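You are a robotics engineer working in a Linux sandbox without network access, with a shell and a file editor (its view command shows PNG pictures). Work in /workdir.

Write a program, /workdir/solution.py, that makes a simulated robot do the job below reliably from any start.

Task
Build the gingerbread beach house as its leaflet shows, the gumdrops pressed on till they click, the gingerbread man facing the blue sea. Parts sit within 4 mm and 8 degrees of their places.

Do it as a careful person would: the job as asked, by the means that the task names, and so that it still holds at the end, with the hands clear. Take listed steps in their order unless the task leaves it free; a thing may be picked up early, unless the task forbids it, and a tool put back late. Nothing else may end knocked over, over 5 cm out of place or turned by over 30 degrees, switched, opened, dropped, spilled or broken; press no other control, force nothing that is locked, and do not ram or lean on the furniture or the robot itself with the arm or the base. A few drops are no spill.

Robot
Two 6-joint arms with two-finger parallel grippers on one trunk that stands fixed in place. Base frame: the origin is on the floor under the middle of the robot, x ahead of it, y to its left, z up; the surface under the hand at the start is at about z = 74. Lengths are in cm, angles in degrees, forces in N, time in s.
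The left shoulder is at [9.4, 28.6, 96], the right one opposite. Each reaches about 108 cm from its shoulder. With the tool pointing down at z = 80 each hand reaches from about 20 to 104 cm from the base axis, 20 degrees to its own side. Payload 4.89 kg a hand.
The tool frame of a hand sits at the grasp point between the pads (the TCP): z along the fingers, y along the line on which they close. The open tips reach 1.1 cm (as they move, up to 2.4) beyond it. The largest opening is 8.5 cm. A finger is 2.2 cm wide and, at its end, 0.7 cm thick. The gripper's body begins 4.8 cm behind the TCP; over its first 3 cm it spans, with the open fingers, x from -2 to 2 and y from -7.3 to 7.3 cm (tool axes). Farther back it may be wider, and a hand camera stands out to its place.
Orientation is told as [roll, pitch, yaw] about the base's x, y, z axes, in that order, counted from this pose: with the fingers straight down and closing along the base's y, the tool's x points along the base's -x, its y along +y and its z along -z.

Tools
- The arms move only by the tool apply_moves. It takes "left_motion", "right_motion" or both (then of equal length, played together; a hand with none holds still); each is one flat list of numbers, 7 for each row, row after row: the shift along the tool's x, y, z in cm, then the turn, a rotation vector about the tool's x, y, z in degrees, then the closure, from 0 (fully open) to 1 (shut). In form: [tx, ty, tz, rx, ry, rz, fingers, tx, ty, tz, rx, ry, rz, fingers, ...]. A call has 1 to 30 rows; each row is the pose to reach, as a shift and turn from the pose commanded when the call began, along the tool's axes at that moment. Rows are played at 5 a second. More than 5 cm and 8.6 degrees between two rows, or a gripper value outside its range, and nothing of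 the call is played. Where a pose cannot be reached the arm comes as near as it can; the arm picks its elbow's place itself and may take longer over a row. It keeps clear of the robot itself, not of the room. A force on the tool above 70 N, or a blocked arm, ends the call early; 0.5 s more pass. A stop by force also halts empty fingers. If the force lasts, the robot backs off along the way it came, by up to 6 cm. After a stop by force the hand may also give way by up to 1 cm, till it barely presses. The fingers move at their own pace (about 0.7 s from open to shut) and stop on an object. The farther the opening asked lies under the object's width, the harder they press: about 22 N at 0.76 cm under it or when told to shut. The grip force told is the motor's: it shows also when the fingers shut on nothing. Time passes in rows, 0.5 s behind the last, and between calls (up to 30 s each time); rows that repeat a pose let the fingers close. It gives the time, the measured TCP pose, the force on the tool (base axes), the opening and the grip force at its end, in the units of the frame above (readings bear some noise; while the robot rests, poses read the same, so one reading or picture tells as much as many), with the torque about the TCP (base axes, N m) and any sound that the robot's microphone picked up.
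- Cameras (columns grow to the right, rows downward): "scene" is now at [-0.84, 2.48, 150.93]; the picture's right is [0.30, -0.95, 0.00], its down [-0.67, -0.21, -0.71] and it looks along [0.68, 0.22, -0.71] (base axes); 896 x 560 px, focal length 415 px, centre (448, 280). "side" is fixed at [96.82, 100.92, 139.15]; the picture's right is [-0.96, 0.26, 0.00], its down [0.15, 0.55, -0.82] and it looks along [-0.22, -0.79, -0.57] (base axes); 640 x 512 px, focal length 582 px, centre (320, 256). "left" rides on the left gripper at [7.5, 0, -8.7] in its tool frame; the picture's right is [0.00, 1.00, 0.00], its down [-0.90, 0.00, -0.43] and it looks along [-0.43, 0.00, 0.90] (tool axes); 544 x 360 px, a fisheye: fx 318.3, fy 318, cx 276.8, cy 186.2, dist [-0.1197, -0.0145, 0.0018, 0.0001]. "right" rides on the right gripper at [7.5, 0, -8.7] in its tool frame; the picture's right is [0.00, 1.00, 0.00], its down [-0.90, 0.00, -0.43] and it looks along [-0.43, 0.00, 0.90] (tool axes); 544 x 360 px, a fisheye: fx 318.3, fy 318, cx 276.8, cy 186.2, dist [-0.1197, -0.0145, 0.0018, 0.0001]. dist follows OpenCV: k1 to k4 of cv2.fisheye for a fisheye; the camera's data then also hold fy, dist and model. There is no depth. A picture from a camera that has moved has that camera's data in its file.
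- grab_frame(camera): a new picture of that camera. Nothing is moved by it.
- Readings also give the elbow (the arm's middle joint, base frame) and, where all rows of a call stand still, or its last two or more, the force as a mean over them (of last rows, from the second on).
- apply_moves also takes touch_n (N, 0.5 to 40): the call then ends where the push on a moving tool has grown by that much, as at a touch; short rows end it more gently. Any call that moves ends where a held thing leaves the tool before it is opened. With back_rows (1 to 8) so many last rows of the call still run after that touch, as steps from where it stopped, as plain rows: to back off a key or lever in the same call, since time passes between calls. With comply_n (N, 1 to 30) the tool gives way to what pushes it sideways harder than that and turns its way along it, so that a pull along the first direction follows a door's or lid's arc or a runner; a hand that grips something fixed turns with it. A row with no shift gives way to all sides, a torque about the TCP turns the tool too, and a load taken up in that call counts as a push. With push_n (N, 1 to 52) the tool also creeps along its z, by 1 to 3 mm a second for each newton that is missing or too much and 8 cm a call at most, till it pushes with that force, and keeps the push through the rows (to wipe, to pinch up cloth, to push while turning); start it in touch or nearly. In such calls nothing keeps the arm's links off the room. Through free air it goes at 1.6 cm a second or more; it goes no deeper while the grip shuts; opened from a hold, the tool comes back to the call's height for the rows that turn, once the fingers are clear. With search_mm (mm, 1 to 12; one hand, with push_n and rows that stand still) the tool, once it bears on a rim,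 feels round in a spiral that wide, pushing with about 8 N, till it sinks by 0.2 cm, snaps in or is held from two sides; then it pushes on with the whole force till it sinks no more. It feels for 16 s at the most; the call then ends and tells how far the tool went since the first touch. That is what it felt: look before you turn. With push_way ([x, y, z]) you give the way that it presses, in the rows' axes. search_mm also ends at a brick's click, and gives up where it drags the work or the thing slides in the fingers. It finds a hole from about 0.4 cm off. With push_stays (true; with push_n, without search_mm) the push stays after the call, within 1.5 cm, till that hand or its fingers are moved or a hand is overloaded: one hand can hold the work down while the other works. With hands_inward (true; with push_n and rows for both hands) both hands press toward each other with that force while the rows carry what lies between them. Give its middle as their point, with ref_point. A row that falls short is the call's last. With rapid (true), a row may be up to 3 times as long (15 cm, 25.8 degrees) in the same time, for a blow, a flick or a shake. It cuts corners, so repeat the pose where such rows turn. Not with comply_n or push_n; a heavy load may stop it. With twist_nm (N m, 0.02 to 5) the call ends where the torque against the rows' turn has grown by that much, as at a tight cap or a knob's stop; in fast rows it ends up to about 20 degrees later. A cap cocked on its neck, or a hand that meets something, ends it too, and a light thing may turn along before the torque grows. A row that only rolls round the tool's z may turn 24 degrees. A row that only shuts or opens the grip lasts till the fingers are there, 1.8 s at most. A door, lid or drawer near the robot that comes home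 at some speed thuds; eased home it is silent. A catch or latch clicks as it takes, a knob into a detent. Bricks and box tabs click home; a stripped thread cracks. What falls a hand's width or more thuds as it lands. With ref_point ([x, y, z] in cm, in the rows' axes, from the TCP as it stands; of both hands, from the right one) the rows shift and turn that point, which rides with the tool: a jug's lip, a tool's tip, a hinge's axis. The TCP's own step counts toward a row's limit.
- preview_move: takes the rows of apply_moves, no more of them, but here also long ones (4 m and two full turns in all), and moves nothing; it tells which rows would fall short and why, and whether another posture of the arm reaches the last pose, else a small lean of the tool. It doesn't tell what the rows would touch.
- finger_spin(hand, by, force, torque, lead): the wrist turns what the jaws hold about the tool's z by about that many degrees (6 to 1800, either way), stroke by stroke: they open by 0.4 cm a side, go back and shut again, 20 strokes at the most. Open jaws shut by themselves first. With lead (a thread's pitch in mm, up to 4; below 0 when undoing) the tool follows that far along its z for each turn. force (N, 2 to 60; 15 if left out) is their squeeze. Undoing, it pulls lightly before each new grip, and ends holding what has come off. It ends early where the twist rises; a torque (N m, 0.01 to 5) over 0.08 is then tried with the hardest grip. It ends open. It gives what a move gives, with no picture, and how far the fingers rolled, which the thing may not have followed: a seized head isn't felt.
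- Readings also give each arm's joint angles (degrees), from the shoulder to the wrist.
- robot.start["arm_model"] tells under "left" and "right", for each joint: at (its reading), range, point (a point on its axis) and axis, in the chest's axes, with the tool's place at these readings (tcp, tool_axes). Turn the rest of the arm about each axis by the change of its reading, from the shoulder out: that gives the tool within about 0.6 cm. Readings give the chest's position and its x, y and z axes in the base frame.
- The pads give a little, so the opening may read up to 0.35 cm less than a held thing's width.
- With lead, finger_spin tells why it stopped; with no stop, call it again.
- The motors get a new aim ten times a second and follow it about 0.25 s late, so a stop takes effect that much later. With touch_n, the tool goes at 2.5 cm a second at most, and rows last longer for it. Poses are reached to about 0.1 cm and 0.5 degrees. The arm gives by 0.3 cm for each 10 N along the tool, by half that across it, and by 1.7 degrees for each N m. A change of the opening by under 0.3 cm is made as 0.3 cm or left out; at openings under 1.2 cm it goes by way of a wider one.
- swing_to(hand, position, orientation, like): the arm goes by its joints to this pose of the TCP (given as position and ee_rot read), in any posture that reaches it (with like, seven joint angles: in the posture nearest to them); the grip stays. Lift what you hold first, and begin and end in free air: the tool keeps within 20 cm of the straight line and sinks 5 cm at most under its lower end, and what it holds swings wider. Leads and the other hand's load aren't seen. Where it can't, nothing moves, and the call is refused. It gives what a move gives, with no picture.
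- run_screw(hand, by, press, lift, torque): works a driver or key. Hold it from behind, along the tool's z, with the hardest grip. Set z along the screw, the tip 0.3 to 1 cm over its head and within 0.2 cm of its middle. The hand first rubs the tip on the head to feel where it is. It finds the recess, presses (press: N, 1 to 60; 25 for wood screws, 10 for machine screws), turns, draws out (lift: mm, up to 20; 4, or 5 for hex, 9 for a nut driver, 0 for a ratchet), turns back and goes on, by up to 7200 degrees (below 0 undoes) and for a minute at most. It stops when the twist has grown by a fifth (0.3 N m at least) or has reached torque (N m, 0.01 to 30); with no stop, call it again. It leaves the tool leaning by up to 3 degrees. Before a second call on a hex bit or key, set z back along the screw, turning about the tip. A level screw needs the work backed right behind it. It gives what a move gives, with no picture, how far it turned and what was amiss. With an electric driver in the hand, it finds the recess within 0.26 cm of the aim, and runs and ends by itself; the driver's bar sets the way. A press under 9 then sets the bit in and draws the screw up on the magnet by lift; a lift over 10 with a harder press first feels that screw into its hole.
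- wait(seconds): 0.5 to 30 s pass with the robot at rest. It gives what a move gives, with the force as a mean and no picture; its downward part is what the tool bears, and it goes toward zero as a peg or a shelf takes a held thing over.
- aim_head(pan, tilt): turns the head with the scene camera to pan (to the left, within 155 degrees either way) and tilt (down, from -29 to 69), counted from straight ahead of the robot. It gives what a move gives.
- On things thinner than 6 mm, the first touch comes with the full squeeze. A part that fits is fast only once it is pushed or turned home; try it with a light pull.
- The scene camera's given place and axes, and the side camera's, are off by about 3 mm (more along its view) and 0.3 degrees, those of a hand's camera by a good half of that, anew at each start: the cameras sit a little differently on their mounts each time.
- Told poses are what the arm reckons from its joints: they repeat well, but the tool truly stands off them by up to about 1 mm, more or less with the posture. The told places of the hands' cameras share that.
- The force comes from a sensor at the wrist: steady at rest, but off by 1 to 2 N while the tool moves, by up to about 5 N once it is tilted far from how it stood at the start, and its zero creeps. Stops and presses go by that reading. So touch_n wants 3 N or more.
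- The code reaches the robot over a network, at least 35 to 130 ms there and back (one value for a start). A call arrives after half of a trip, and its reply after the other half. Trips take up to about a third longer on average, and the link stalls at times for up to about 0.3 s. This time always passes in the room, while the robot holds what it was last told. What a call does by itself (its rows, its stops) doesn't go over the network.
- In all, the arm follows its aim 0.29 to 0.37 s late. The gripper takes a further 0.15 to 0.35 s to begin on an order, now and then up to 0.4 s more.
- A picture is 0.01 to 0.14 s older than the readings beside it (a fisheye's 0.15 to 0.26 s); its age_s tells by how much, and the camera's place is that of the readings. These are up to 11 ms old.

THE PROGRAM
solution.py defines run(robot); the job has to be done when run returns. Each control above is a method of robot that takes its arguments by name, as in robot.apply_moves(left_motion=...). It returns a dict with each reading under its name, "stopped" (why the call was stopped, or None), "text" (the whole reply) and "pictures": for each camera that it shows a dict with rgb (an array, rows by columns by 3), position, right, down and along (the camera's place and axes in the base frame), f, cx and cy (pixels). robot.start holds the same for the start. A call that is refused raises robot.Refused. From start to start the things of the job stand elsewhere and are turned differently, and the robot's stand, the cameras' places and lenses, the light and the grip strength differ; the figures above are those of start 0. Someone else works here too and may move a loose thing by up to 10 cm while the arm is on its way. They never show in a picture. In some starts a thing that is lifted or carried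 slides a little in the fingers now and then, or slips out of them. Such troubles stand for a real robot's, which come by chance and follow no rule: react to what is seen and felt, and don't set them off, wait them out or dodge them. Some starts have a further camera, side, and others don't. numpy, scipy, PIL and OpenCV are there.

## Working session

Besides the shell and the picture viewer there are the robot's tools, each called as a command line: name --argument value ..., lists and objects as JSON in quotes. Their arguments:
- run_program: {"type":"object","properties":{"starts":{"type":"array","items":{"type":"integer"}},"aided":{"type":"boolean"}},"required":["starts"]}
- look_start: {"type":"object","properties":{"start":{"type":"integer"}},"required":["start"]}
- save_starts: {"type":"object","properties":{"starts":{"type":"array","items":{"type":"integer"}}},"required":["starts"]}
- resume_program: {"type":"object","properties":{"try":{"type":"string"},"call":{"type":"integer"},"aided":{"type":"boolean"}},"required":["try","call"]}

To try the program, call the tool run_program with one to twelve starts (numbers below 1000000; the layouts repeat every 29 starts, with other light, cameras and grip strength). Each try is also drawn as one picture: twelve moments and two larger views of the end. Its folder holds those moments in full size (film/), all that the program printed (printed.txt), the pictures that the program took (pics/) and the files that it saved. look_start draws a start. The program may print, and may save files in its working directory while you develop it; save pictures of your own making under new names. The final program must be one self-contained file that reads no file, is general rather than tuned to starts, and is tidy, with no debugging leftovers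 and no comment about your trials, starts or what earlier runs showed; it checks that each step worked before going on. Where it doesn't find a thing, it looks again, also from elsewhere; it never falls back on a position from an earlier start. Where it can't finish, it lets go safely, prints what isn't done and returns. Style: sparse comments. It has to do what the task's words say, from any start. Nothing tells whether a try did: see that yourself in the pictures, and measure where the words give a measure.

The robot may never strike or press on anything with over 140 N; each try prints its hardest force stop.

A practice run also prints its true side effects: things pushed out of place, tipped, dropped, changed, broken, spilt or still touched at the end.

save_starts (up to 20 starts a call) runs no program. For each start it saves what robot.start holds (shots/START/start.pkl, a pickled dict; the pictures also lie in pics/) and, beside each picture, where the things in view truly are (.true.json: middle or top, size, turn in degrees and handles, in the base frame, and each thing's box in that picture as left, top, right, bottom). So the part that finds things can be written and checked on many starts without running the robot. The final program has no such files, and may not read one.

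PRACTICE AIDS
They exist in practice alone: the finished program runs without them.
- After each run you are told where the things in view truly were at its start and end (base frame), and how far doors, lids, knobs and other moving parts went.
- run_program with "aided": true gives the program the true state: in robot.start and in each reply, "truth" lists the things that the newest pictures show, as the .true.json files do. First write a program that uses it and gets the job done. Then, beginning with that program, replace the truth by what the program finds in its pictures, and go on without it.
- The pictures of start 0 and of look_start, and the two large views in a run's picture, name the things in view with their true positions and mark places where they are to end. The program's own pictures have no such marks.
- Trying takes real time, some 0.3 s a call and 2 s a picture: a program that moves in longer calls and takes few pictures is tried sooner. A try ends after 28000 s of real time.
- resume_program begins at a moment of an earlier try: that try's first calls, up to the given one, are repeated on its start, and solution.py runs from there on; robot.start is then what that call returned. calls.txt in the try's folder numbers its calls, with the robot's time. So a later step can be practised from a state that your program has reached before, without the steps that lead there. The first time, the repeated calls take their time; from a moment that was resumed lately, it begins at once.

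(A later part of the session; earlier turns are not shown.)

```bash
cd /workdir && wc -l src/*.py && cat src/00_geom.py src/10_models.py
```

```text
   81 src/00_geom.py
  215 src/10_models.py
  156 src/20_motion.py
  331 src/30_vision.py
  105 src/40_plan.py
  243 src/50_task.py
  303 src/60_build.py
 1434 total
"""Builds the gingerbread beach house with the left arm, guided by that hand's camera."""
import itertools

import cv2
import numpy as np
from scipy import ndimage
from scipy.spatial import cKDTree
from scipy.spatial.transform import Rotation


class Setback(Exception):
    """Something went wrong that a new try may put right."""


class Trouble(Exception):
    """The job cannot go on."""


# ---------------------------------------------------------------- geometry (cm, degrees, 4x4 poses)

UP = np.array([0.0, 0.0, 1.0])
DOWNWARD = np.diag([-1.0, 1.0, -1.0, 1.0])


def frame(at=(0, 0, 0), yaw=0.0, pitch=0.0, roll=0.0):
    pose = np.eye(4)
    pose[:3, :3] = Rotation.from_euler("xyz", [roll, pitch, yaw], degrees=True).as_matrix()
    pose[:3, 3] = at
    return pose


def twist(vector):
    """The pose of a shift (cm) followed by a rotation vector (radians)."""
    pose = np.eye(4)
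    pose[:3, :3] = Rotation.from_rotvec(vector[3:6]).as_matrix()
    pose[:3, 3] = vector[:3]
    return pose


def inverse(pose):
    return np.linalg.inv(pose)


def apply(pose, points):
    return np.asarray(points) @ pose[:3, :3].T + pose[:3, 3]


def shifted(pose, by):
    pose = pose.copy()
    pose[:3, 3] += by
    return pose


def unit(vectors):
    return vectors / np.maximum(np.linalg.norm(vectors, axis=-1, keepdims=True), 1e-9)


def rotation_vector(pose):
    return Rotation.from_matrix(pose[:3, :3]).as_rotvec(degrees=True)


def difference(a, b):
    """Distance and angle between two poses."""
    step = inverse(a) @ b
    return np.linalg.norm(step[:3, 3]), np.linalg.norm(rotation_vector(step))


def heading(pose):
    return np.degrees(np.arctan2(pose[1, 0], pose[0, 0]))


def leaning(pose):
    """Angle between the pose's z axis and the vertical line."""
    return np.degrees(np.arccos(min(abs(pose[2, 2]), 1.0)))


def tool(at, yaw, tilt=0.0):
    """A tool pose whose fingers point down, leaning by tilt toward the direction yaw."""
    return frame(at, yaw, -tilt) @ DOWNWARD


# ---------------------------------------------------------------- the kit


class Prism:
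    """A solid between two rings of corners."""

    def __init__(self, first, second, colour):
        self.rings = np.array([first, second], float)
        self.colour = colour
        a, b = self.rings
        cap = unit(np.cross(a, np.roll(a, -1, 0)).sum(0))
        if cap @ (b - a).mean(0) < 0:
            self.rings, cap = self.rings[:, ::-1], -cap
        a, b = self.rings
        self.cap = cap
        self.sides = unit(np.cross(np.roll(a, -1, 0) - a, b - a))

    def contour(self, eye, spacing):
        """Points of the outline as seen from eye, with the edge's direction and its outward side."""
        a, b = self.rings
        sides, before = self.sides, np.roll(self.sides, 1, 0)
        front = ((eye - a) * sides).sum(1) > 0
        edges = [(a, b, sides + before, front != np.roll(front, 1))]
        for ring, cap in ((a, -self.cap), (b, self.cap)):
            edges.append((ring, np.roll(ring, -1, 0), sides + cap, front != ((eye - ring[0]) @ cap > 0)))
        start, end, out = (np.concatenate([edge[i][edge[3]] for edge in edges]) for i in range(3))
        return along_edges(start, end, out, spacing)

    def surface(self, spacing):
        a, b = (along_outline(ring, self.rings[0], spacing) for ring in self.rings)
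        levels = np.linspace(0, 1, int(np.linalg.norm(b[0] - a[0]) / spacing) + 2)
        points = [a + (b - a) * level for level in levels]
        across = unit(a[1] - a[0])
        axes = np.array([across, np.cross(self.cap, across)])
        for ring in self.rings:
            flat = (ring - ring.mean(0)) @ axes.T
            grid = itertools.product(*(np.arange(lo, hi, spacing) for lo, hi in zip(flat.min(0), flat.max(0))))
            inside = [p for p in grid if cv2.pointPolygonTest(flat.astype(np.float32), p, True) > 0.1]
            points.append(np.reshape(inside, (-1, 2)) @ axes + ring.mean(0))
        return np.concatenate(points)


class Dome:
    """A convex round solid, from the (radius, height) of its rings."""

    def __init__(self, profile, colour):
        self.colour = colour
        self.layers = [upright(circle(r), z, top, colour, narrow / r) for (r, z), (narrow, top) in zip(profile, profile[1:])]
        self.corners = np.concatenate([np.insert(circle(r), 2, z, 1) for r, z in profile])

    def contour(self, eye, spacing):
        rays = self.corners - eye
        axes = np.linalg.svd(rays.mean(0)[None])[2]
        flat = rays @ axes[1:].T / (rays @ axes[:1].T)
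        ring = self.corners[cv2.convexHull(flat.astype(np.float32), returnPoints=False)[:, 0]]
        return along_edges(ring, np.roll(ring, -1, 0), ring - self.corners.mean(0), 2 * spacing)

    def surface(self, spacing):
        return np.concatenate([layer.surface(spacing) for layer in self.layers])


class Opening:
    """The rim of a hole or slot in a level face, seen from above."""

    colour = "shade"

    def __init__(self, outline, height):
        self.ring = np.insert(outline, 2, height, 1)

    def contour(self, eye, spacing):
        ring = self.ring if unit(eye - self.ring[0])[2] > 0.3 else self.ring[:0]
        ahead = np.roll(ring, -1, 0)
        return along_edges(ring, ahead, np.cross(ahead - ring, UP), spacing)


def along_edges(start, end, out, spacing):
    counts = np.ceil(np.linalg.norm(end - start, axis=1) / spacing).astype(int)
    edge = np.repeat(np.arange(len(counts)), counts)
    share = (np.arange(len(edge)) - (np.cumsum(counts) - counts)[edge] + 0.5) / counts[edge]
    return start[edge] + (end - start)[edge] * share[:, None], unit(end - start)[edge], out[edge]


def along_outline(ring, gauge, spacing):
    counts = np.ceil(np.linalg.norm(np.roll(gauge, -1, 0) - gauge, axis=1) / spacing).astype(int)
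    return np.concatenate([np.linspace(p, q, n, endpoint=False) for p, q, n in zip(ring, np.roll(ring, -1, 0), counts)])


def circle(radius, at=(0, 0), corners=20):
    angles = np.linspace(0, 2 * np.pi, corners, endpoint=False)
    return np.c_[np.cos(angles), np.sin(angles)] * radius + at


def rectangle(length, width, at=(0, 0)):
    return np.array([[1, 1], [-1, 1], [-1, -1], [1, -1]]) * [length / 2, width / 2] + at


def upright(outline, bottom, top, colour, taper=1.0):
    return Prism(np.insert(outline, 2, bottom, 1), np.insert(outline * taper, 2, top, 1), colour)


def cookie(half, colour):
    """A flat cookie in the x-z plane, from the right half of its outline."""
    half = np.array(half, float)
    outline = np.concatenate([half, (half[half[:, 0] > 0] * [-1, 1])[::-1]])
    return Prism(np.insert(outline, 1, -0.3, 1), np.insert(outline, 1, 0.3, 1), colour)


class Kind:
    """A sort of part: its solids, its symmetry about z (0: round) and how it is gripped.

    widths maps the gripping directions to the width there (None: any direction); the pads
    cover the heights band; squeeze is how far under the width the fingers are sent; stand
    is its origin's height over the mat in the kit; cuts are the heights it is known by;
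    flank is the height and width at which it is gripped when it has fallen over.
    """

    def __init__(self, name, solids, symmetry, widths, band, squeeze, stand, cuts, openings=(), holder=None, flank=None):
        self.name, self.solids, self.symmetry = name, solids, symmetry
        self.widths, self.band, self.squeeze = widths, band, squeeze
        self.stand, self.cuts, self.flank = stand, cuts, flank
        self.holder = holder and upright(rectangle(*holder), -stand, HOLDER - stand, "white").surface(0.4)
        self.openings = list(openings)
        self.shapes = solids + self.openings
        self.cloud = np.concatenate([solid.surface(0.4) for solid in solids])
        low, high = self.cloud.min(0), self.cloud.max(0)
        self.middle, self.top, self.girth = (low + high) / 2, high[2], high[1]
        self.topples = bool(flank) or high[2] > 4 * high[1]

    def rests(self):
        """The ways it can rest on level ground, outside a holder."""
        standing = [frame((0, 0, -self.cloud[:, 2].min()))] if self.holder is None or not self.topples else []
        return standing + [frame((0, 0, self.girth), roll=90) @ frame(-self.middle)] * int(self.topples)


class Step:
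    """A step of the leaflet: a part's place on the board and the kind of part that carries it.

    rim is how far over its place the part meets its hole or pin (0: it just rests there);
    drop is how far over its place the fingers have to let it go.
    """

    def __init__(self, kind, place, base, rim, drop=0.0):
        self.kind, self.place, self.base, self.rim, self.drop = kind, place, base, rim, drop


def leaves():
    blade = np.array([[0.8, 0.3], [0.8, -0.3], [2.0, -0.8], [3.3, 0.0], [2.0, 0.8]])
    return [upright(blade @ frame(yaw=60 * i)[:2, :2].T, 0, 0.45, "green") for i in range(6)]


def gumdrop(colour):
    solids = [Dome([(0.86, 0), (0.845, 0.92), (0.7, 1.36), (0.41, 1.65)], colour)]
    return Kind(colour + " gumdrop", solids, 0, {None: 1.75}, (0.25, 1.1), 0.42, 0.0, (0.5,), flank=(2.05, 1.75))


HOLDER, MAT = 1.15, 0.9
CORNERS = [(-5.7, 4.5), (-5.7, -4.5), (5.7, 4.5), (5.7, -4.5)]
FLAT = {0: 0.6, 180: 0.6}
STILT = Kind("stilt", [upright(circle(0.7), 0, 4.5, "candy"), upright(circle(0.275), 4.5, 6.0, "white")],
             0, {None: 1.4}, (2.3, 4.5), 0.55, 0.0, (3.2, 4.2), holder=(2.0, 2.0), flank=(4.1, 1.4))
DECK = Kind("deck", [upright(rectangle(14, 11.6), 0, 0.6, "brown"), upright(rectangle(2.8, 1.6), 0.6, 2.2, "dark")],
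            2, {0: 1.6, 180: 1.6, 90: 2.8, 270: 2.8}, (0.85, 2.2), 0.35, 0.0, (0.5, 1.5),
            [Opening(circle(0.35, at, 12), 0.6) for at in CORNERS]
            + [Opening(rectangle(3.3, 0.68, (0, y)), 0.6) for y in (-2.8, 2.8)])
RED_DROP, GREEN_DROP = gumdrop("red"), gumdrop("green")
GABLE = Kind("gable", [cookie([(1.5, -0.9), (1.6, -0.6), (1.6, 0), (4.6, 0), (4.6, 2.4), (5.1, 4.6), (5.8, 5.3),
                               (5.45, 5.7), (5.05, 5.06), (3.5, 6.15), (3.5, 2.5), (2.85, 2.5), (2.85, 6.0),
                               (2.65, 6.75), (0, 8.6)], "brown")],
             2, FLAT, (5.8, 8.2), 0.45, 1.1, (0.9, 1.9, 3.4, 5.4, 6.9), holder=(7.0, 2.0))
WALL = Kind("wall", [cookie([(2.35, 0), (2.45, 0.5), (2.45, 2.5), (3.15, 2.5), (3.15, 0.5), (3.25, 0), (4.2, 0),
                             (4.2, 5.5)], "brown")],
            2, FLAT, (3.4, 5.5), 0.45, 0.0, (3.0, 4.0, 5.0), holder=(4.2, 2.0))
ROOF = Kind("roof", [upright(rectangle(8.8, 5.9), 0, 0.5, "iced"), upright(circle(0.8), 0.5, 1.9, "yellow")],
            2, {None: 1.6}, (0.7, 1.9), 0.36, 0.0, (0.45, 1.3))
RIDGE = Kind("ridge", [Prism(np.insert(circle(0.45), 0, -4.4, 1), np.insert(circle(0.45), 0, 4.4, 1), "mint")],
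             2, {0: 0.9, 180: 0.9}, (-0.5, 0.45), 0.28, 1.3, (0.0,), holder=(7.0, 1.8))
RIDGE.holder = RIDGE.holder[abs(RIDGE.holder[:, 0]) > 2.2]
TRUNK = Kind("palm trunk", [upright(circle(0.6), 0, 12.2, "bark"), upright(circle(0.275), 12.2, 13.4, "white")],
             0, {None: 1.2}, (8.8, 12.2), 0.42, 0.0, (3.0, 5.0, 8.0, 9.0, 11.0), holder=(1.9, 1.9), flank=(9.5, 1.2))
PALM = Kind("palm top", leaves() + [upright(circle(0.87), 0, 1.5, "dark")], 6, {None: 1.7}, (0.65, 1.5), 0.35,
            0.0, (0.4, 1.3), [Opening(circle(0.35, corners=12), 1.5)])
MAN = Kind("gingerbread man", [cookie([(0.8, -0.9), (0.9, 0), (1.55, 0), (1.5, 0.5), (0.9, 2.3), (1.0, 2.7), (1.9, 2.65),
                                       (2.2, 3.0), (2.0, 3.55), (0.65, 3.95), (0.95, 4.4), (0.95, 4.95), (0.55, 5.45),
                                       (0, 5.6)], "brown")],
           1, FLAT, (3.2, 5.4), 0.45, 1.1, (0.9, 1.9, 3.2, 4.7), holder=(3.6, 1.9), flank=(4.85, 1.9))
SURFBOARD = Kind("surfboard", [cookie([(0.65, 0), (0.85, 1.35), (1.15, 2.85), (1.3, 3.85), (1.2, 4.85), (0.95, 5.85),
                                       (0.5, 6.85), (0, 7.5)], "blue")],
                 2, FLAT, (4.6, 7.0), 0.45, 0.0, (2.0, 3.0, 4.0, 5.0), holder=(3.4, 1.9), flank=(4.1, 2.6))

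# The board's frame: under the middle of the house, on the sand; the sea lies toward -y.
PALM_HOLE, MAN_SLOT, SURF_SLOT = (12.6, 2.6), (13.4, -4.4), (9.6, -6.8)
SOCKET, FLOOR, APEX, PITCH = 1.2, 3.9, 12.5, 35.0
BOARD = Kind("board", [upright(rectangle(24.8, 14.2, (3.6, 0.9)), -1.6, 0, "sand"),
                       upright(rectangle(23.6, 2.0, (3.6, -7.4)), -1.6, 0, "blue")], 1, {}, None, 0, 1.6, (0.0,),
             [Opening(circle(0.74, at), 0) for at in CORNERS] + [Opening(circle(0.64, PALM_HOLE), 0)]
             + [Opening(rectangle(1.9, 0.68, MAN_SLOT), 0), Opening(rectangle(1.7, 0.68, SURF_SLOT), 0)])


def roof_place(side):
    return frame((0, 0, APEX), 90 * side) @ frame(roll=PITCH) @ frame((0, -3.2, 0))


STEPS = (
    [Step(STILT, frame((*at, -SOCKET)), BOARD, SOCKET) for at in CORNERS]
    + [Step(DECK, frame((0, 0, FLOOR - 0.6)), BOARD, 1.5)]
    + [Step(RED_DROP if at[1] < 0 else GREEN_DROP, frame((*at, FLOOR)), DECK, 0.9) for at in CORNERS]
    + [Step(GABLE, frame((0, y, FLOOR)), DECK, 0.9) for y in (2.8, -2.8)]
    + [Step(WALL, frame((x, 0, FLOOR), 90), DECK, 6.6) for x in (-3.2, 3.2)]
    + [Step(ROOF, roof_place(side), DECK, 0) for side in (-1, 1)]
    + [Step(RIDGE, frame((0, 0, APEX + 0.5), 90), DECK, 0, drop=0.4)]
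    + [Step(TRUNK, frame((*PALM_HOLE, -SOCKET)), BOARD, SOCKET), Step(PALM, frame((*PALM_HOLE, 11.0), 30), TRUNK, 1.2)]
    + [Step(MAN, frame((*MAN_SLOT, 0)), BOARD, 0.9), Step(SURFBOARD, frame((*SURF_SLOT, -SOCKET)), BOARD, SOCKET)]
)
```

```bash
cd /workdir && cat src/20_motion.py src/30_vision.py
```

```text
# ---------------------------------------------------------------- arm and gripper

SHOULDER = np.array([6.0, 42.0, 96.0])
REACH = 81.2
FULL_OPENING = 8.5


def wrist_links(pose):
    """The left arm's swivel, and its wrist's middle and the link before it as seen from the shoulder."""
    z = pose[:3, 2]
    wrist = pose[:3, 3] - 24.21 * z - SHOULDER
    swivel = np.arctan2(wrist[1], wrist[0]) + np.arcsin(13.39 / max(np.hypot(*wrist[:2]), 14.0))
    c, s = np.cos(swivel), np.sin(swivel)
    return swivel, wrist, unit(np.array([-z[2] * c, -z[2] * s, z[0] * c + z[1] * s]))


def posture(pose):
    """The left arm's stretch from shoulder to wrist, its swivel and its last joint's angle."""
    swivel, wrist, link = wrist_links(pose)
    rest = wrist - 9.97 * link
    roll = np.arctan2(link @ pose[:3, 1], -link @ pose[:3, 0])
    return np.hypot(rest[0] * np.cos(swivel) + rest[1] * np.sin(swivel), rest[2]), np.degrees(swivel), -np.degrees(roll)


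def wrist_room(pose, cloud, level):
    """How far the wrist's housings stay from the points and over the level."""
    swivel, wrist, link = wrist_links(pose)
    left = np.array([-np.sin(swivel), np.cos(swivel), 0])
    centres = SHOULDER + wrist + np.array([along * link for along in (2, -4, -12)]
                                          + [across * left - 9.97 * link for across in (-2, 5, 10, 16)])
    near = cloud[cloud[:, 2] > centres[:, 2].min() - 8]
    return min(np.linalg.norm(near[:, None] - centres, axis=2).min(initial=99), centres[:, 2].min() - level) - 5.0


def reachable(pose, margin=0.0):
    stretch, _, roll = posture(pose)
    return 30 < stretch < REACH - margin and abs(roll) < 168


def within_reach(pose):
    inward = unit((SHOULDER - pose[:3, 3]) * [1, 1, 0])
    while posture(pose)[0] > REACH:
        pose = shifted(pose, 0.25 * inward)
    return pose


def tool_angles(pose):
    """Yaw, pitch and roll, with the yaw unwound the way the last joint has to go."""
    roll, pitch, yaw = Rotation.from_matrix((pose @ DOWNWARD)[:3, :3]).as_euler("xyz", degrees=True)
    _, swivel, joint = posture(pose)
    return np.array([yaw + 360 * round((swivel + joint - yaw) / 360), pitch, roll])


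def between(a, b, step):
    start, end = tool_angles(a), tool_angles(b)
    way = b[:3, 3] - a[:3, 3]
    count = int(max(np.linalg.norm(way) / step, np.linalg.norm(end - start) / 7.0)) + 1
    return [frame(a[:3, 3] + way * t, *(start + (end - start) * t)) @ DOWNWARD for t in np.arange(1, count + 1) / count]


def tip_depth(opening):
    """How far the fingertips stand beyond the TCP."""
    return np.sqrt(5.75 ** 2 - (opening / 2 - 0.57) ** 2) - 3.3


def gripper_boxes(opening):
    """Boxes round the hand as (x, |y|, z) bounds in the tool frame; the first two are the fingers."""
    tip, gap = tip_depth(opening), opening / 2
    return np.array([
        [(-1.1, gap, tip - 0.6), (1.1, gap + 0.7, tip)],
        [(-1.1, gap, tip - 3.75), (1.1, gap + 1.25, tip - 0.6)],
        [(-1.45, gap, tip - 4.8), (1.45, gap + 2.4, tip - 3.75)],
        [(-1.45, gap, tip - 6.0), (1.45, gap + 3.5, tip - 4.8)],
        [(-1.95, -1, tip - 7.4), (1.95, min(gap + 5.0, 7.7), tip - 6.0)],
        [(-1.95, -1, -10.4), (1.95, min(6.5 + gap / 2, 7.7), tip - 7.4)],
        [(-5.8, -1, -15.0), (3.9, 4.0, -8.2)],
        [(3.9, -1, -12.5), (10.2, 3.0, -7.8)],
        [(-6.5, -1, -31.0), (6.5, 6.5, -15.0)],
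    ])


def clearances(pose, opening, cloud):
    """For each of the hand's boxes, its distance from the points; negative where they reach into it."""
    local = (cloud - pose[:3, 3]).astype(np.float32) @ pose[:3, :3].astype(np.float32)
    x, y, z = local[:, 0], abs(local[:, 1]), local[:, 2]
    near = (y < 9.5) & (x > -8.5) & (x < 12) & (z < 4.5)
    x, y, z = x[near], y[near], z[near]
    rooms = []
    for low, high in gripper_boxes(opening).astype(np.float32):
        slab = (z > low[2] - 2) & (z < high[2] + 2) & (y < high[1] + 2)
        out = np.array([np.maximum(a - v[slab], v[slab] - b) for a, b, v in zip(low, high, (x, y, z))])
        rooms.append((np.linalg.norm(np.maximum(out, 0), axis=0) + np.minimum(out.max(0), 0)).min(initial=2.0))
    return np.array(rooms)


def height_over(pose, opening, level):
    """How far the fingers, and the rest of the hand, stay over a level."""
    boxes = gripper_boxes(opening)
    boxes[:, 0, 1] = -boxes[:, 1, 1]
    lowest = np.minimum(boxes[:, 0] * pose[2, :3], boxes[:, 1] * pose[2, :3]).sum(1) + pose[2, 3] - level
    return lowest[:2].min(), lowest[2:].min()


def fingertips(pose, opening):
    """Points along the edges of both fingertips."""
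    ys = np.array([opening / 2, opening / 2 + 0.7])
    return apply(pose, list(itertools.product(np.linspace(-1.1, 1.1, 5), [*ys, *-ys], [tip_depth(opening)])))


class Hand:
    """Moves one tool through absolute poses and keeps its newest readings."""

    def __init__(self, robot, side):
        self.robot, self.side = robot, side
        self.opening = robot.start[side + "_grip_width"]
        self.heard = ""
        self.read(robot.start)

    def read(self, reply):
        side = self.side
        roll, pitch, yaw = reply[side + "_ee_rot"]
        self.pose = frame(reply[side + "_position"], yaw, pitch, roll) @ DOWNWARD
        self.width, self.squeeze = reply[side + "_grip_width"], reply[side + "_finger_force"]
        self.stopped = reply["stopped"]
        self.heard += str(reply.get("heard", ""))

    def play(self, poses, **options):
        closure = float(np.clip(1 - self.opening / FULL_OPENING, 0, 1))
        rows = []
        for pose in poses:
            step = inverse(self.pose) @ pose
            rows += [*map(float, step[:3, 3]), *map(float, rotation_vector(step)), closure]
        self.read(self.robot.apply_moves(**{self.side + "_motion": rows}, **options))

    def follow(self, poses, **options):
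        """Plays the poses; tells whether it got through them without a stop."""
        for first in range(0, len(poses), 30):
            self.play(poses[first:first + 30], **options)
            if self.stopped:
                return False
        return True

    def move(self, goal, step=4.5, rest=0, **options):
        return self.follow(between(self.pose, goal, step) + [goal] * rest, **options)

    def grip(self, opening):
        self.opening = opening
        self.play([self.pose] * 3)

    def push_down(self, force):
        self.play([self.pose] * 5, push_n=force, push_way=[float(x) for x in -self.pose[2, :3]])

    def holds(self):
        return self.squeeze > 2 and self.width > max(self.opening, 0.25)


# ---------------------------------------------------------------- pictures

SAND, MAT_GREEN = np.array([224.0, 194.0, 124.0]), np.array([90.0, 121.0, 86.0])


def ramp(value, low, high):
    return np.clip((value - low) / (high - low), 0, 1)


def likeness(rgb, colour):
    """How much (0 to 1) white-balanced pixels look like one of the kit's colours."""
    logs = np.log(rgb + 4)
    warm, yellow = logs[..., 0] - logs[..., 1], logs[..., 1] - logs[..., 2]
    dim = np.log(SAND[0]) - logs.max(-1)
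    red = lambda: ramp(warm - yellow / 2, 0.25, 0.5)
    brown = lambda: ramp(warm, 0.22, 0.32) * ramp(yellow, 0.33, 0.5) * (1 - red())
    white = lambda: ramp(yellow, 0.29, 0.2) * ramp(abs(warm), 0.22, 0.12) * ramp(dim, 1.2, 0.9)
    green = lambda: ramp(warm, -0.4, -0.6) * ramp(yellow, 0.25, 0.4)
    classes = {
        "red": red, "brown": brown, "white": white, "green": green,
        "blue": lambda: ramp(warm, -0.15, -0.35) * ramp(yellow, 0.22, 0.1),
        "yellow": lambda: ramp(yellow - 2 * warm, 0.35, 0.6) * ramp(warm, -0.05, 0.08) * ramp(yellow, 0.65, 0.85),
        "mat": lambda: ramp(warm, -0.08, -0.18) * ramp(yellow, 0.1, 0.2) * (1 - green()),
        "sand": lambda: ramp(abs(warm - 0.14), 0.13, 0.07) * ramp(abs(yellow - 0.42), 0.22, 0.14) * ramp(dim, 0.8, 0.5),
        "dark": lambda: ramp(warm, 0.0, 0.12) * ramp(yellow - dim / 4, 0.3, 0.15) * ramp(dim, 0.35, 0.6) * (1 - red()),
        "shade": lambda: ramp(dim, 0.0, 1.6),
        "candy": lambda: ramp(warm, -0.18, -0.08) * ramp(yellow - np.maximum(warm, 0) / 4, 0.29, 0.2) * ramp(dim, 1.6, 1.3),
        "mint": lambda: np.maximum(green(), ramp(dim, 0.45, 0.3) * ramp(warm, 0.1, 0.04) * ramp(yellow, -0.05, 0.03)),
        "iced": lambda: np.maximum(brown(), ramp(warm, -0.1, 0.0) * ramp(yellow - 1.4 * warm, 0.2, 0.12) * (1 - red())),
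        "bark": lambda: ramp(warm, 0.14, 0.22) * ramp(yellow, 0.36, 0.48) * (1 - red()),
    }
    return classes[colour]().astype(np.float32)


class View:
    """A picture with its camera; usable marks the pixels that show the room."""

    def __init__(self, shot, balance=1.0):
        self.shot = shot
        self.rgb, self.maps = (shot["rgb"] * balance).astype(np.float32), {}
        self.told = frame(shot["position"])
        self.told[:3, :3] = Rotation.from_matrix(np.c_[shot["right"], shot["down"], shot["along"]]).as_matrix()
        self.pose = self.told
        rows, columns = np.indices(self.rgb.shape[:2])
        self.usable = np.ones(rows.shape, np.uint8)
        if "dist" in shot:
            self.usable[np.hypot(columns - shot["cx"], rows - shot["cy"]) > 0.87 * shot["f"]] = 0

    @property
    def eye(self):
        return self.pose[:3, 3]

    def project(self, points):
        shot = self.shot
        local = (points - self.eye) @ self.pose[:3, :3]
        radius = np.maximum(np.hypot(local[..., 0], local[..., 1]), 1e-9)
        angle = np.minimum(np.arctan2(radius, local[..., 2]), 1.4)
        if "dist" in shot:
            reach = angle * np.polyval([*shot["dist"][::-1], 1.0], angle ** 2)
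        else:
            reach = np.tan(angle)
        focal = [shot["f"], shot.get("fy", shot["f"])]
        return (local[..., :2] * (reach / radius)[..., None] * focal + [shot["cx"], shot["cy"]]).astype(np.float32)

    def map(self, colour):
        if colour not in self.maps:
            self.maps[colour] = likeness(self.rgb, colour)
        return self.maps[colour]

    def hide(self, points):
        """Marks what lies behind a convex body as unusable."""
        hull = cv2.convexHull(np.round(self.project(points)).astype(np.int32))
        cv2.fillConvexPoly(self.usable, hull, 0)
        cv2.polylines(self.usable, [hull], True, 0, 5)

    def hide_fingers(self, pose, opening):
        for low, high in gripper_boxes(opening)[:5]:
            corners = np.array(list(itertools.product(*(np.linspace(a, b, 3) for a, b in zip(low, high)))))
            corners[:, 1] = np.maximum(corners[:, 1], 0)
            for side in (1, -1):
                self.hide(apply(pose, corners * [1, side, 1]))


def pick(image, pixels):
    """Samples an image at an array of pixel places; zero outside."""
    pixels = pixels if pixels.ndim == 3 else pixels[:, None]
    return cv2.remap(image, pixels[..., 0], pixels[..., 1], cv2.INTER_LINEAR)


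def balance_on(views, colour, samples):
    """White-balances the views so that the sampled pixels take the colour; gives the factors."""
    if not len(samples):
        raise Trouble("the mat with the kit is not in sight")
    factors = colour / np.median(samples, axis=0)
    for view in views:
        view.rgb, view.maps = (view.rgb * factors).astype(np.float32), {}
    return factors


def balance_on_mat(views):
    return balance_on(views, MAT_GREEN, np.concatenate([view.rgb[view.map("mat") * view.usable > 0.5] for view in views]))


def edge_offsets(view, shapes, pose, reach, floor=0.0):
    """Finds the shapes' outlines, above the height floor, within reach (cm) of where they should be.

    Gives the outline points, their outward directions across the line of sight, how far out
    the edge was found, that figure's weight (zero where no edge was found), and whether the
    point tells nothing because both its sides have the shape's colour.
    """
    eye = apply(inverse(pose), view.eye)
    pixel = np.linalg.norm(eye) / view.shot["f"]
    gap = 4
    count = int(reach / pixel * 2) + gap + 2
    steps = np.arange(-count, count + 1) * pixel / 2
    found = [(np.zeros((0, 3)), np.zeros((0, 3)), np.zeros(0), np.zeros(0), np.zeros(0, bool))]
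    for shape in shapes:
        points, along, out = shape.contour(eye, max(0.18, 2.5 * pixel))
        across = unit(np.cross(along, points - eye))
        across *= np.sign((across * out).sum(1))[:, None]
        points, along, across = apply(pose, points), along @ pose[:3, :3].T, across @ pose[:3, :3].T
        if not len(points):
            continue
        lines = points[:, None] + across[:, None] * steps[:, None]
        pixels = [view.project(lines + side * 0.8 * pixel * along[:, None]) for side in (0, -1, 1)]
        rgb = sum(pick(view.rgb, p) for p in pixels) / 3
        usable = ndimage.minimum_filter1d(pick(view.usable, pixels[0]), 2 * gap + 1, axis=1)
        change = np.linalg.norm(ndimage.gaussian_filter1d(rgb, 1.5, axis=1, order=1), axis=2)
        inside = ndimage.uniform_filter1d(likeness(rgb, shape.colour), 3, axis=1)
        drop = np.maximum(np.roll(inside, gap, 1) - np.roll(inside, -gap, 1), 0) * usable
        peak = (change >= np.roll(change, 1, 1)) & (change >= np.roll(change, -1, 1)) & (abs(steps) <= reach)
        score = peak * drop * np.minimum(change / 4, 1) * np.exp(-(steps / reach) ** 2)
        best, row = np.clip(score.argmax(1), 1, len(steps) - 2), np.arange(len(points))
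        left, top, right = (change[row, best + i] for i in (-1, 0, 1))
        offset = steps[best] + pixel / 4 * (left - right) / np.minimum(left - 2 * top + right, -1e-6)
        weight = ramp(drop[row, best] * np.minimum(top / 4, 1), 0.12, 0.5) * (score[row, best] > 0)
        blind = np.minimum(inside[:, count - gap], inside[:, count + gap]) > (2 if shape.colour == "shade" else 0.5)
        seen = (usable[:, count] > 0) & (points[:, 2] > floor)
        found.append([column[seen] for column in (points, across, offset, weight / (0.7 * pixel), blind)])
    return tuple(np.concatenate(column) for column in zip(*found))


def motion_rows(points, across, about):
    """How the offsets change with a twist in the axes of the pose about."""
    local, across = apply(inverse(about), points), across @ about[:3, :3]
    return np.c_[across, np.cross(local, across)]


def robust_solve(rows, offsets, weights, spread, sofar, tolerance):
    """Least squares that sets outliers aside; sofar + the answer stays within about spread."""
    step = np.zeros(len(spread))
    for widen in (4, 2, 1, 1, 1):
        trust = weights / (1 + ((offsets - rows @ step) / (tolerance * widen)) ** 2)
        system = np.r_[rows * trust[:, None], np.diag(1 / spread)]
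        step = np.linalg.lstsq(system, np.r_[offsets * trust, -sofar / spread], rcond=None)[0]
    return step


def freedom(shift, turn):
    return np.r_[np.broadcast_to(shift, 3), np.radians(np.broadcast_to(turn, 3))] + 1e-6


def refine(shapes, pose, views, spread, reach=0.8, axes=None, floor=0.0, squash=0.0):
    """Fits a pose to the outlines in the views; gives it and the share of the outline found.

    spread tells how far it may go along and about the axes (those of the base if not given);
    squash is by what share a grip may have narrowed the thing along their y.
    """
    axes = frame(pose[:3, 3]) if axes is None else axes
    total = np.zeros(8)
    for near in (reach, reach, reach / 2, reach / 2, 0.25, 0.16, 0.16):
        near = max(near, 0.16)
        narrowed = axes @ np.diag([1, 1 - squash + total[6], 1, 1]) @ inverse(axes) @ pose
        found = [edge_offsets(view, shapes, narrowed, near, floor) for view in views]
        points, across, offsets, weights, blind = (np.concatenate(column) for column in zip(*found))
        stretch = apply(inverse(axes), points)[:, 1] * (across @ axes[:3, 1])
        # The last unknown is how much fatter than its model the thing looks.
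        rows = np.c_[motion_rows(points, across, axes), stretch, np.ones(len(points))]
        step = robust_solve(rows, offsets, weights / 3, np.r_[spread, squash + 1e-6, 0.02], np.r_[total[:7], 0], near / 3)
        pose = axes @ twist(step) @ inverse(axes) @ pose
        total += step
    agree = (weights > 0) / (1 + ((offsets - rows @ step) / 0.1) ** 2)
    return pose, agree.sum() / max(np.maximum(agree, ~blind).sum(), 0.3 * len(agree), 12)


def calibrate(board, views):
    """Fits the board's pose and the camera's true seat on the hand to the board's holes."""
    fix, total = np.eye(4), np.zeros(12)
    spread = np.r_[freedom(3, (0.15, 0.15, 10)), freedom(0.25, 0.25)]
    for near in (0.7, 0.7, 0.4, 0.25, 0.16, 0.16):
        found = []
        for view in views:
            view.pose = view.told @ fix
            points, across, offsets, weights, _ = edge_offsets(view, BOARD.openings, board, near)
            rows = np.c_[motion_rows(points, across, board), -motion_rows(points, across, view.pose)]
            found.append((np.c_[rows, np.ones(len(rows))], offsets, weights))
        rows, offsets, weights = (np.concatenate(column) for column in zip(*found))
        step = robust_solve(rows, offsets, weights / 3, np.r_[spread, 0.05], np.r_[total, 0], near / 2)
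        board, fix = board @ twist(step[:6]), fix @ twist(step[6:12])
        total += step[:12]
    for view in views:
        view.pose = view.told @ fix
    return board, fix, np.mean((weights > 0) & (abs(offsets - rows @ step) < 0.09))


class Slices:
    """Level cuts through the room round a place: how much of each colour the views agree on."""

    def __init__(self, views, centre, length, width, cell=0.25):
        self.views, self.centre, self.cell = views, centre, cell
        x, y = np.meshgrid(np.arange(-length / 2, length / 2, cell), np.arange(-width / 2, width / 2, cell))
        self.points = apply(centre, np.dstack([x, y, np.zeros_like(x)]))
        self.free = np.ones(x.shape, np.uint8)
        self.cuts = {}

    def cut(self, colour, height):
        key = colour, round(height, 1)
        if key not in self.cuts:
            points = self.points * [1, 1, 0] + key[1] * UP
            total, weights = np.zeros((2, *self.free.shape), np.float32)
            for view in self.views:
                pixels = view.project(points)
                weight = pick(view.usable, pixels) * (30 / np.linalg.norm(points - view.eye, axis=2)) ** 4
                total += weight * pick(view.map(colour), pixels)
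                weights += weight
            self.cuts[key] = total / (weights + 0.02 * weights.max() + 1e-9)
        return self.cuts[key]

    def exclude(self, points, margin=0.6):
        corner = apply(inverse(self.centre), self.points[0, 0])
        cells = np.round((apply(inverse(self.centre), points) - corner)[:, :2] / self.cell).astype(np.int32)
        hull = cv2.convexHull(cells)
        cv2.fillConvexPoly(self.free, hull, 0)
        cv2.polylines(self.free, [hull], True, 0, int(2 * margin / self.cell) + 1)

    def stencils(self, kind, rest, heights):
        """For each cut and colour: where the part at rest should show, and a rim where it should not."""
        half = int((np.linalg.norm(apply(rest, kind.cloud)[:, :2], axis=1).max() + 1.5) / self.cell)
        clouds = [(solid.colour, apply(rest, solid.surface(0.6 * self.cell))) for solid in kind.solids]
        for height in heights:
            masks = {}
            for colour, cloud in clouds:
                cells = np.round(cloud[abs(cloud[:, 2] - height) < 0.15, :2] / self.cell).astype(int) + half
                if len(cells):
                    masks.setdefault(colour, np.zeros((2 * half + 1,) * 2, bool))[cells[:, 1], cells[:, 0]] = True
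            for colour, mask in masks.items():
                mask = ndimage.binary_fill_holes(mask)
                distance = ndimage.distance_transform_edt(~mask) * self.cell
                rim = (distance > 0.2) & (distance < 1.0)
                yield colour, height, (mask / mask.sum() - rim / rim.sum()).astype(np.float32)

    def find(self, kind, rest, count=1):
        """The best matches (score, pose) of a part that rests so, tried at all turns."""
        standing = rest[2, 2] > 0.5
        heights = rest[2, 3] + np.array(kind.cuts) if standing else [apply(rest, kind.middle)[2]]
        stencils = list(self.stencils(kind, rest, heights))
        half = len(stencils[0][2]) // 2
        best, turns = np.zeros((2, *self.free.shape))
        for yaw in np.arange(0, 360 / (kind.symmetry or 72) if standing else 360, 5.0):
            turn = cv2.getRotationMatrix2D((half, half), -yaw, 1)
            score = self.free * np.mean([
                cv2.filter2D(self.cut(colour, height) ** 2, -1, cv2.warpAffine(stencil, turn, stencil.shape),
                             borderType=cv2.BORDER_CONSTANT) for colour, height, stencil in stencils], axis=0)
            turns[score > best] = yaw
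            best = np.maximum(best, score)
        peaks = np.argwhere((best == ndimage.maximum_filter(best, int(3 / self.cell))) & (best > 0.08))
        peaks = sorted(map(tuple, peaks), key=lambda cell: -best[cell])[:count]
        return [(best[cell], frame(self.points[cell] * [1, 1, 0], heading(self.centre) + turns[cell]) @ rest)
                for cell in peaks]

    def mat(self, ground):
        """The corners of the green mat."""
        labels, count = ndimage.label(ndimage.binary_opening(self.cut("mat", ground) > 0.5, iterations=2))
        if not count:
            raise Trouble("the mat with the kit is not in sight")
        sizes = np.bincount(labels.ravel())[1:]
        largest = sizes.argmax() + 1
        close = ndimage.distance_transform_edt(labels != largest) * self.cell < 6
        kept = [label for label in np.unique(labels[close]) if label and sizes[label - 1] * self.cell ** 2 > 10]
        return cv2.boxPoints(cv2.minAreaRect(self.points[np.isin(labels, kept), :2].astype(np.float32)))


def nearest_views(views, point, count):
    seeing = [view for view in views if pick(view.usable, view.project(point[None])).all()]
    return sorted(seeing, key=lambda view: np.linalg.norm(view.eye - point))[:count]


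def outside_by(polygon, points):
    """How far points lie outside a convex polygon."""
    along = unit(np.roll(polygon, -1, 0) - polygon)
    normals = along[:, ::-1] * [1, -1]
    normals *= np.sign((normals * (polygon - polygon.mean(0))).sum(1))[:, None]
    return (points[..., :2] @ normals.T - (normals * polygon).sum(1)).max(-1)


def agreement(kind, pose, view, floor):
    return refine(kind.shapes, pose, [view], freedom(0, 0), 0.16, floor=floor)[1]


def settle(kind, pose, views, floor):
    """Fits a roughly known part; one that is in no holder may also lean or lie. Gives pose and share."""
    centre = frame(apply(pose, kind.middle))
    best = refine(kind.shapes, pose, views, freedom((1, 1, 0.5), (0.1, 0.1, 5)), 0.5, centre, floor)
    small = max(kind.top, kind.girth) < 2
    if floor or best[1] < 0.15 or (best[1] > 0.72 and not small):
        return best
    centre = frame(apply(best[0], kind.middle))
    turned = [centre @ frame(yaw=yaw) @ frame(pitch=lean) @ frame(yaw=-yaw) @ inverse(centre) @ best[0]
              for lean in ((35, 90) if small else (14,)) for yaw in range(0, 360, 45)]
    for reach in (0.6, 0.3):
        fits = [refine(kind.shapes, guess, views, freedom(1, 15), reach, centre) for guess in turned]
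        turned = [max(fits, key=lambda fit: fit[1])[0]]
    return fits[0] if fits[0][1] > best[1] + 0.06 else best


def face_forward(pose, views):
    """The man's pose, turned so that his iced side is toward its -y."""
    x, z = np.meshgrid(np.arange(-0.5, 0.51, 0.1), np.arange(1.5, 5.11, 0.1))
    icing = []
    for side in (-1, 1):
        points = apply(pose, np.c_[x.ravel(), np.full(x.size, 0.3 * side), z.ravel()])
        shares = []
        for view in views:
            pixels = view.project(points)
            if unit(view.eye - points[0]) @ pose[:3, 1] * side > 0.3 and pick(view.usable, pixels).all():
                shares.append(np.mean(pick(view.map("brown"), pixels) < 0.6))
        icing.append(np.median(shares) if shares else 0.06)
    log('icing', icing)
    return pose if icing[0] >= icing[1] else pose @ frame(yaw=180)
```

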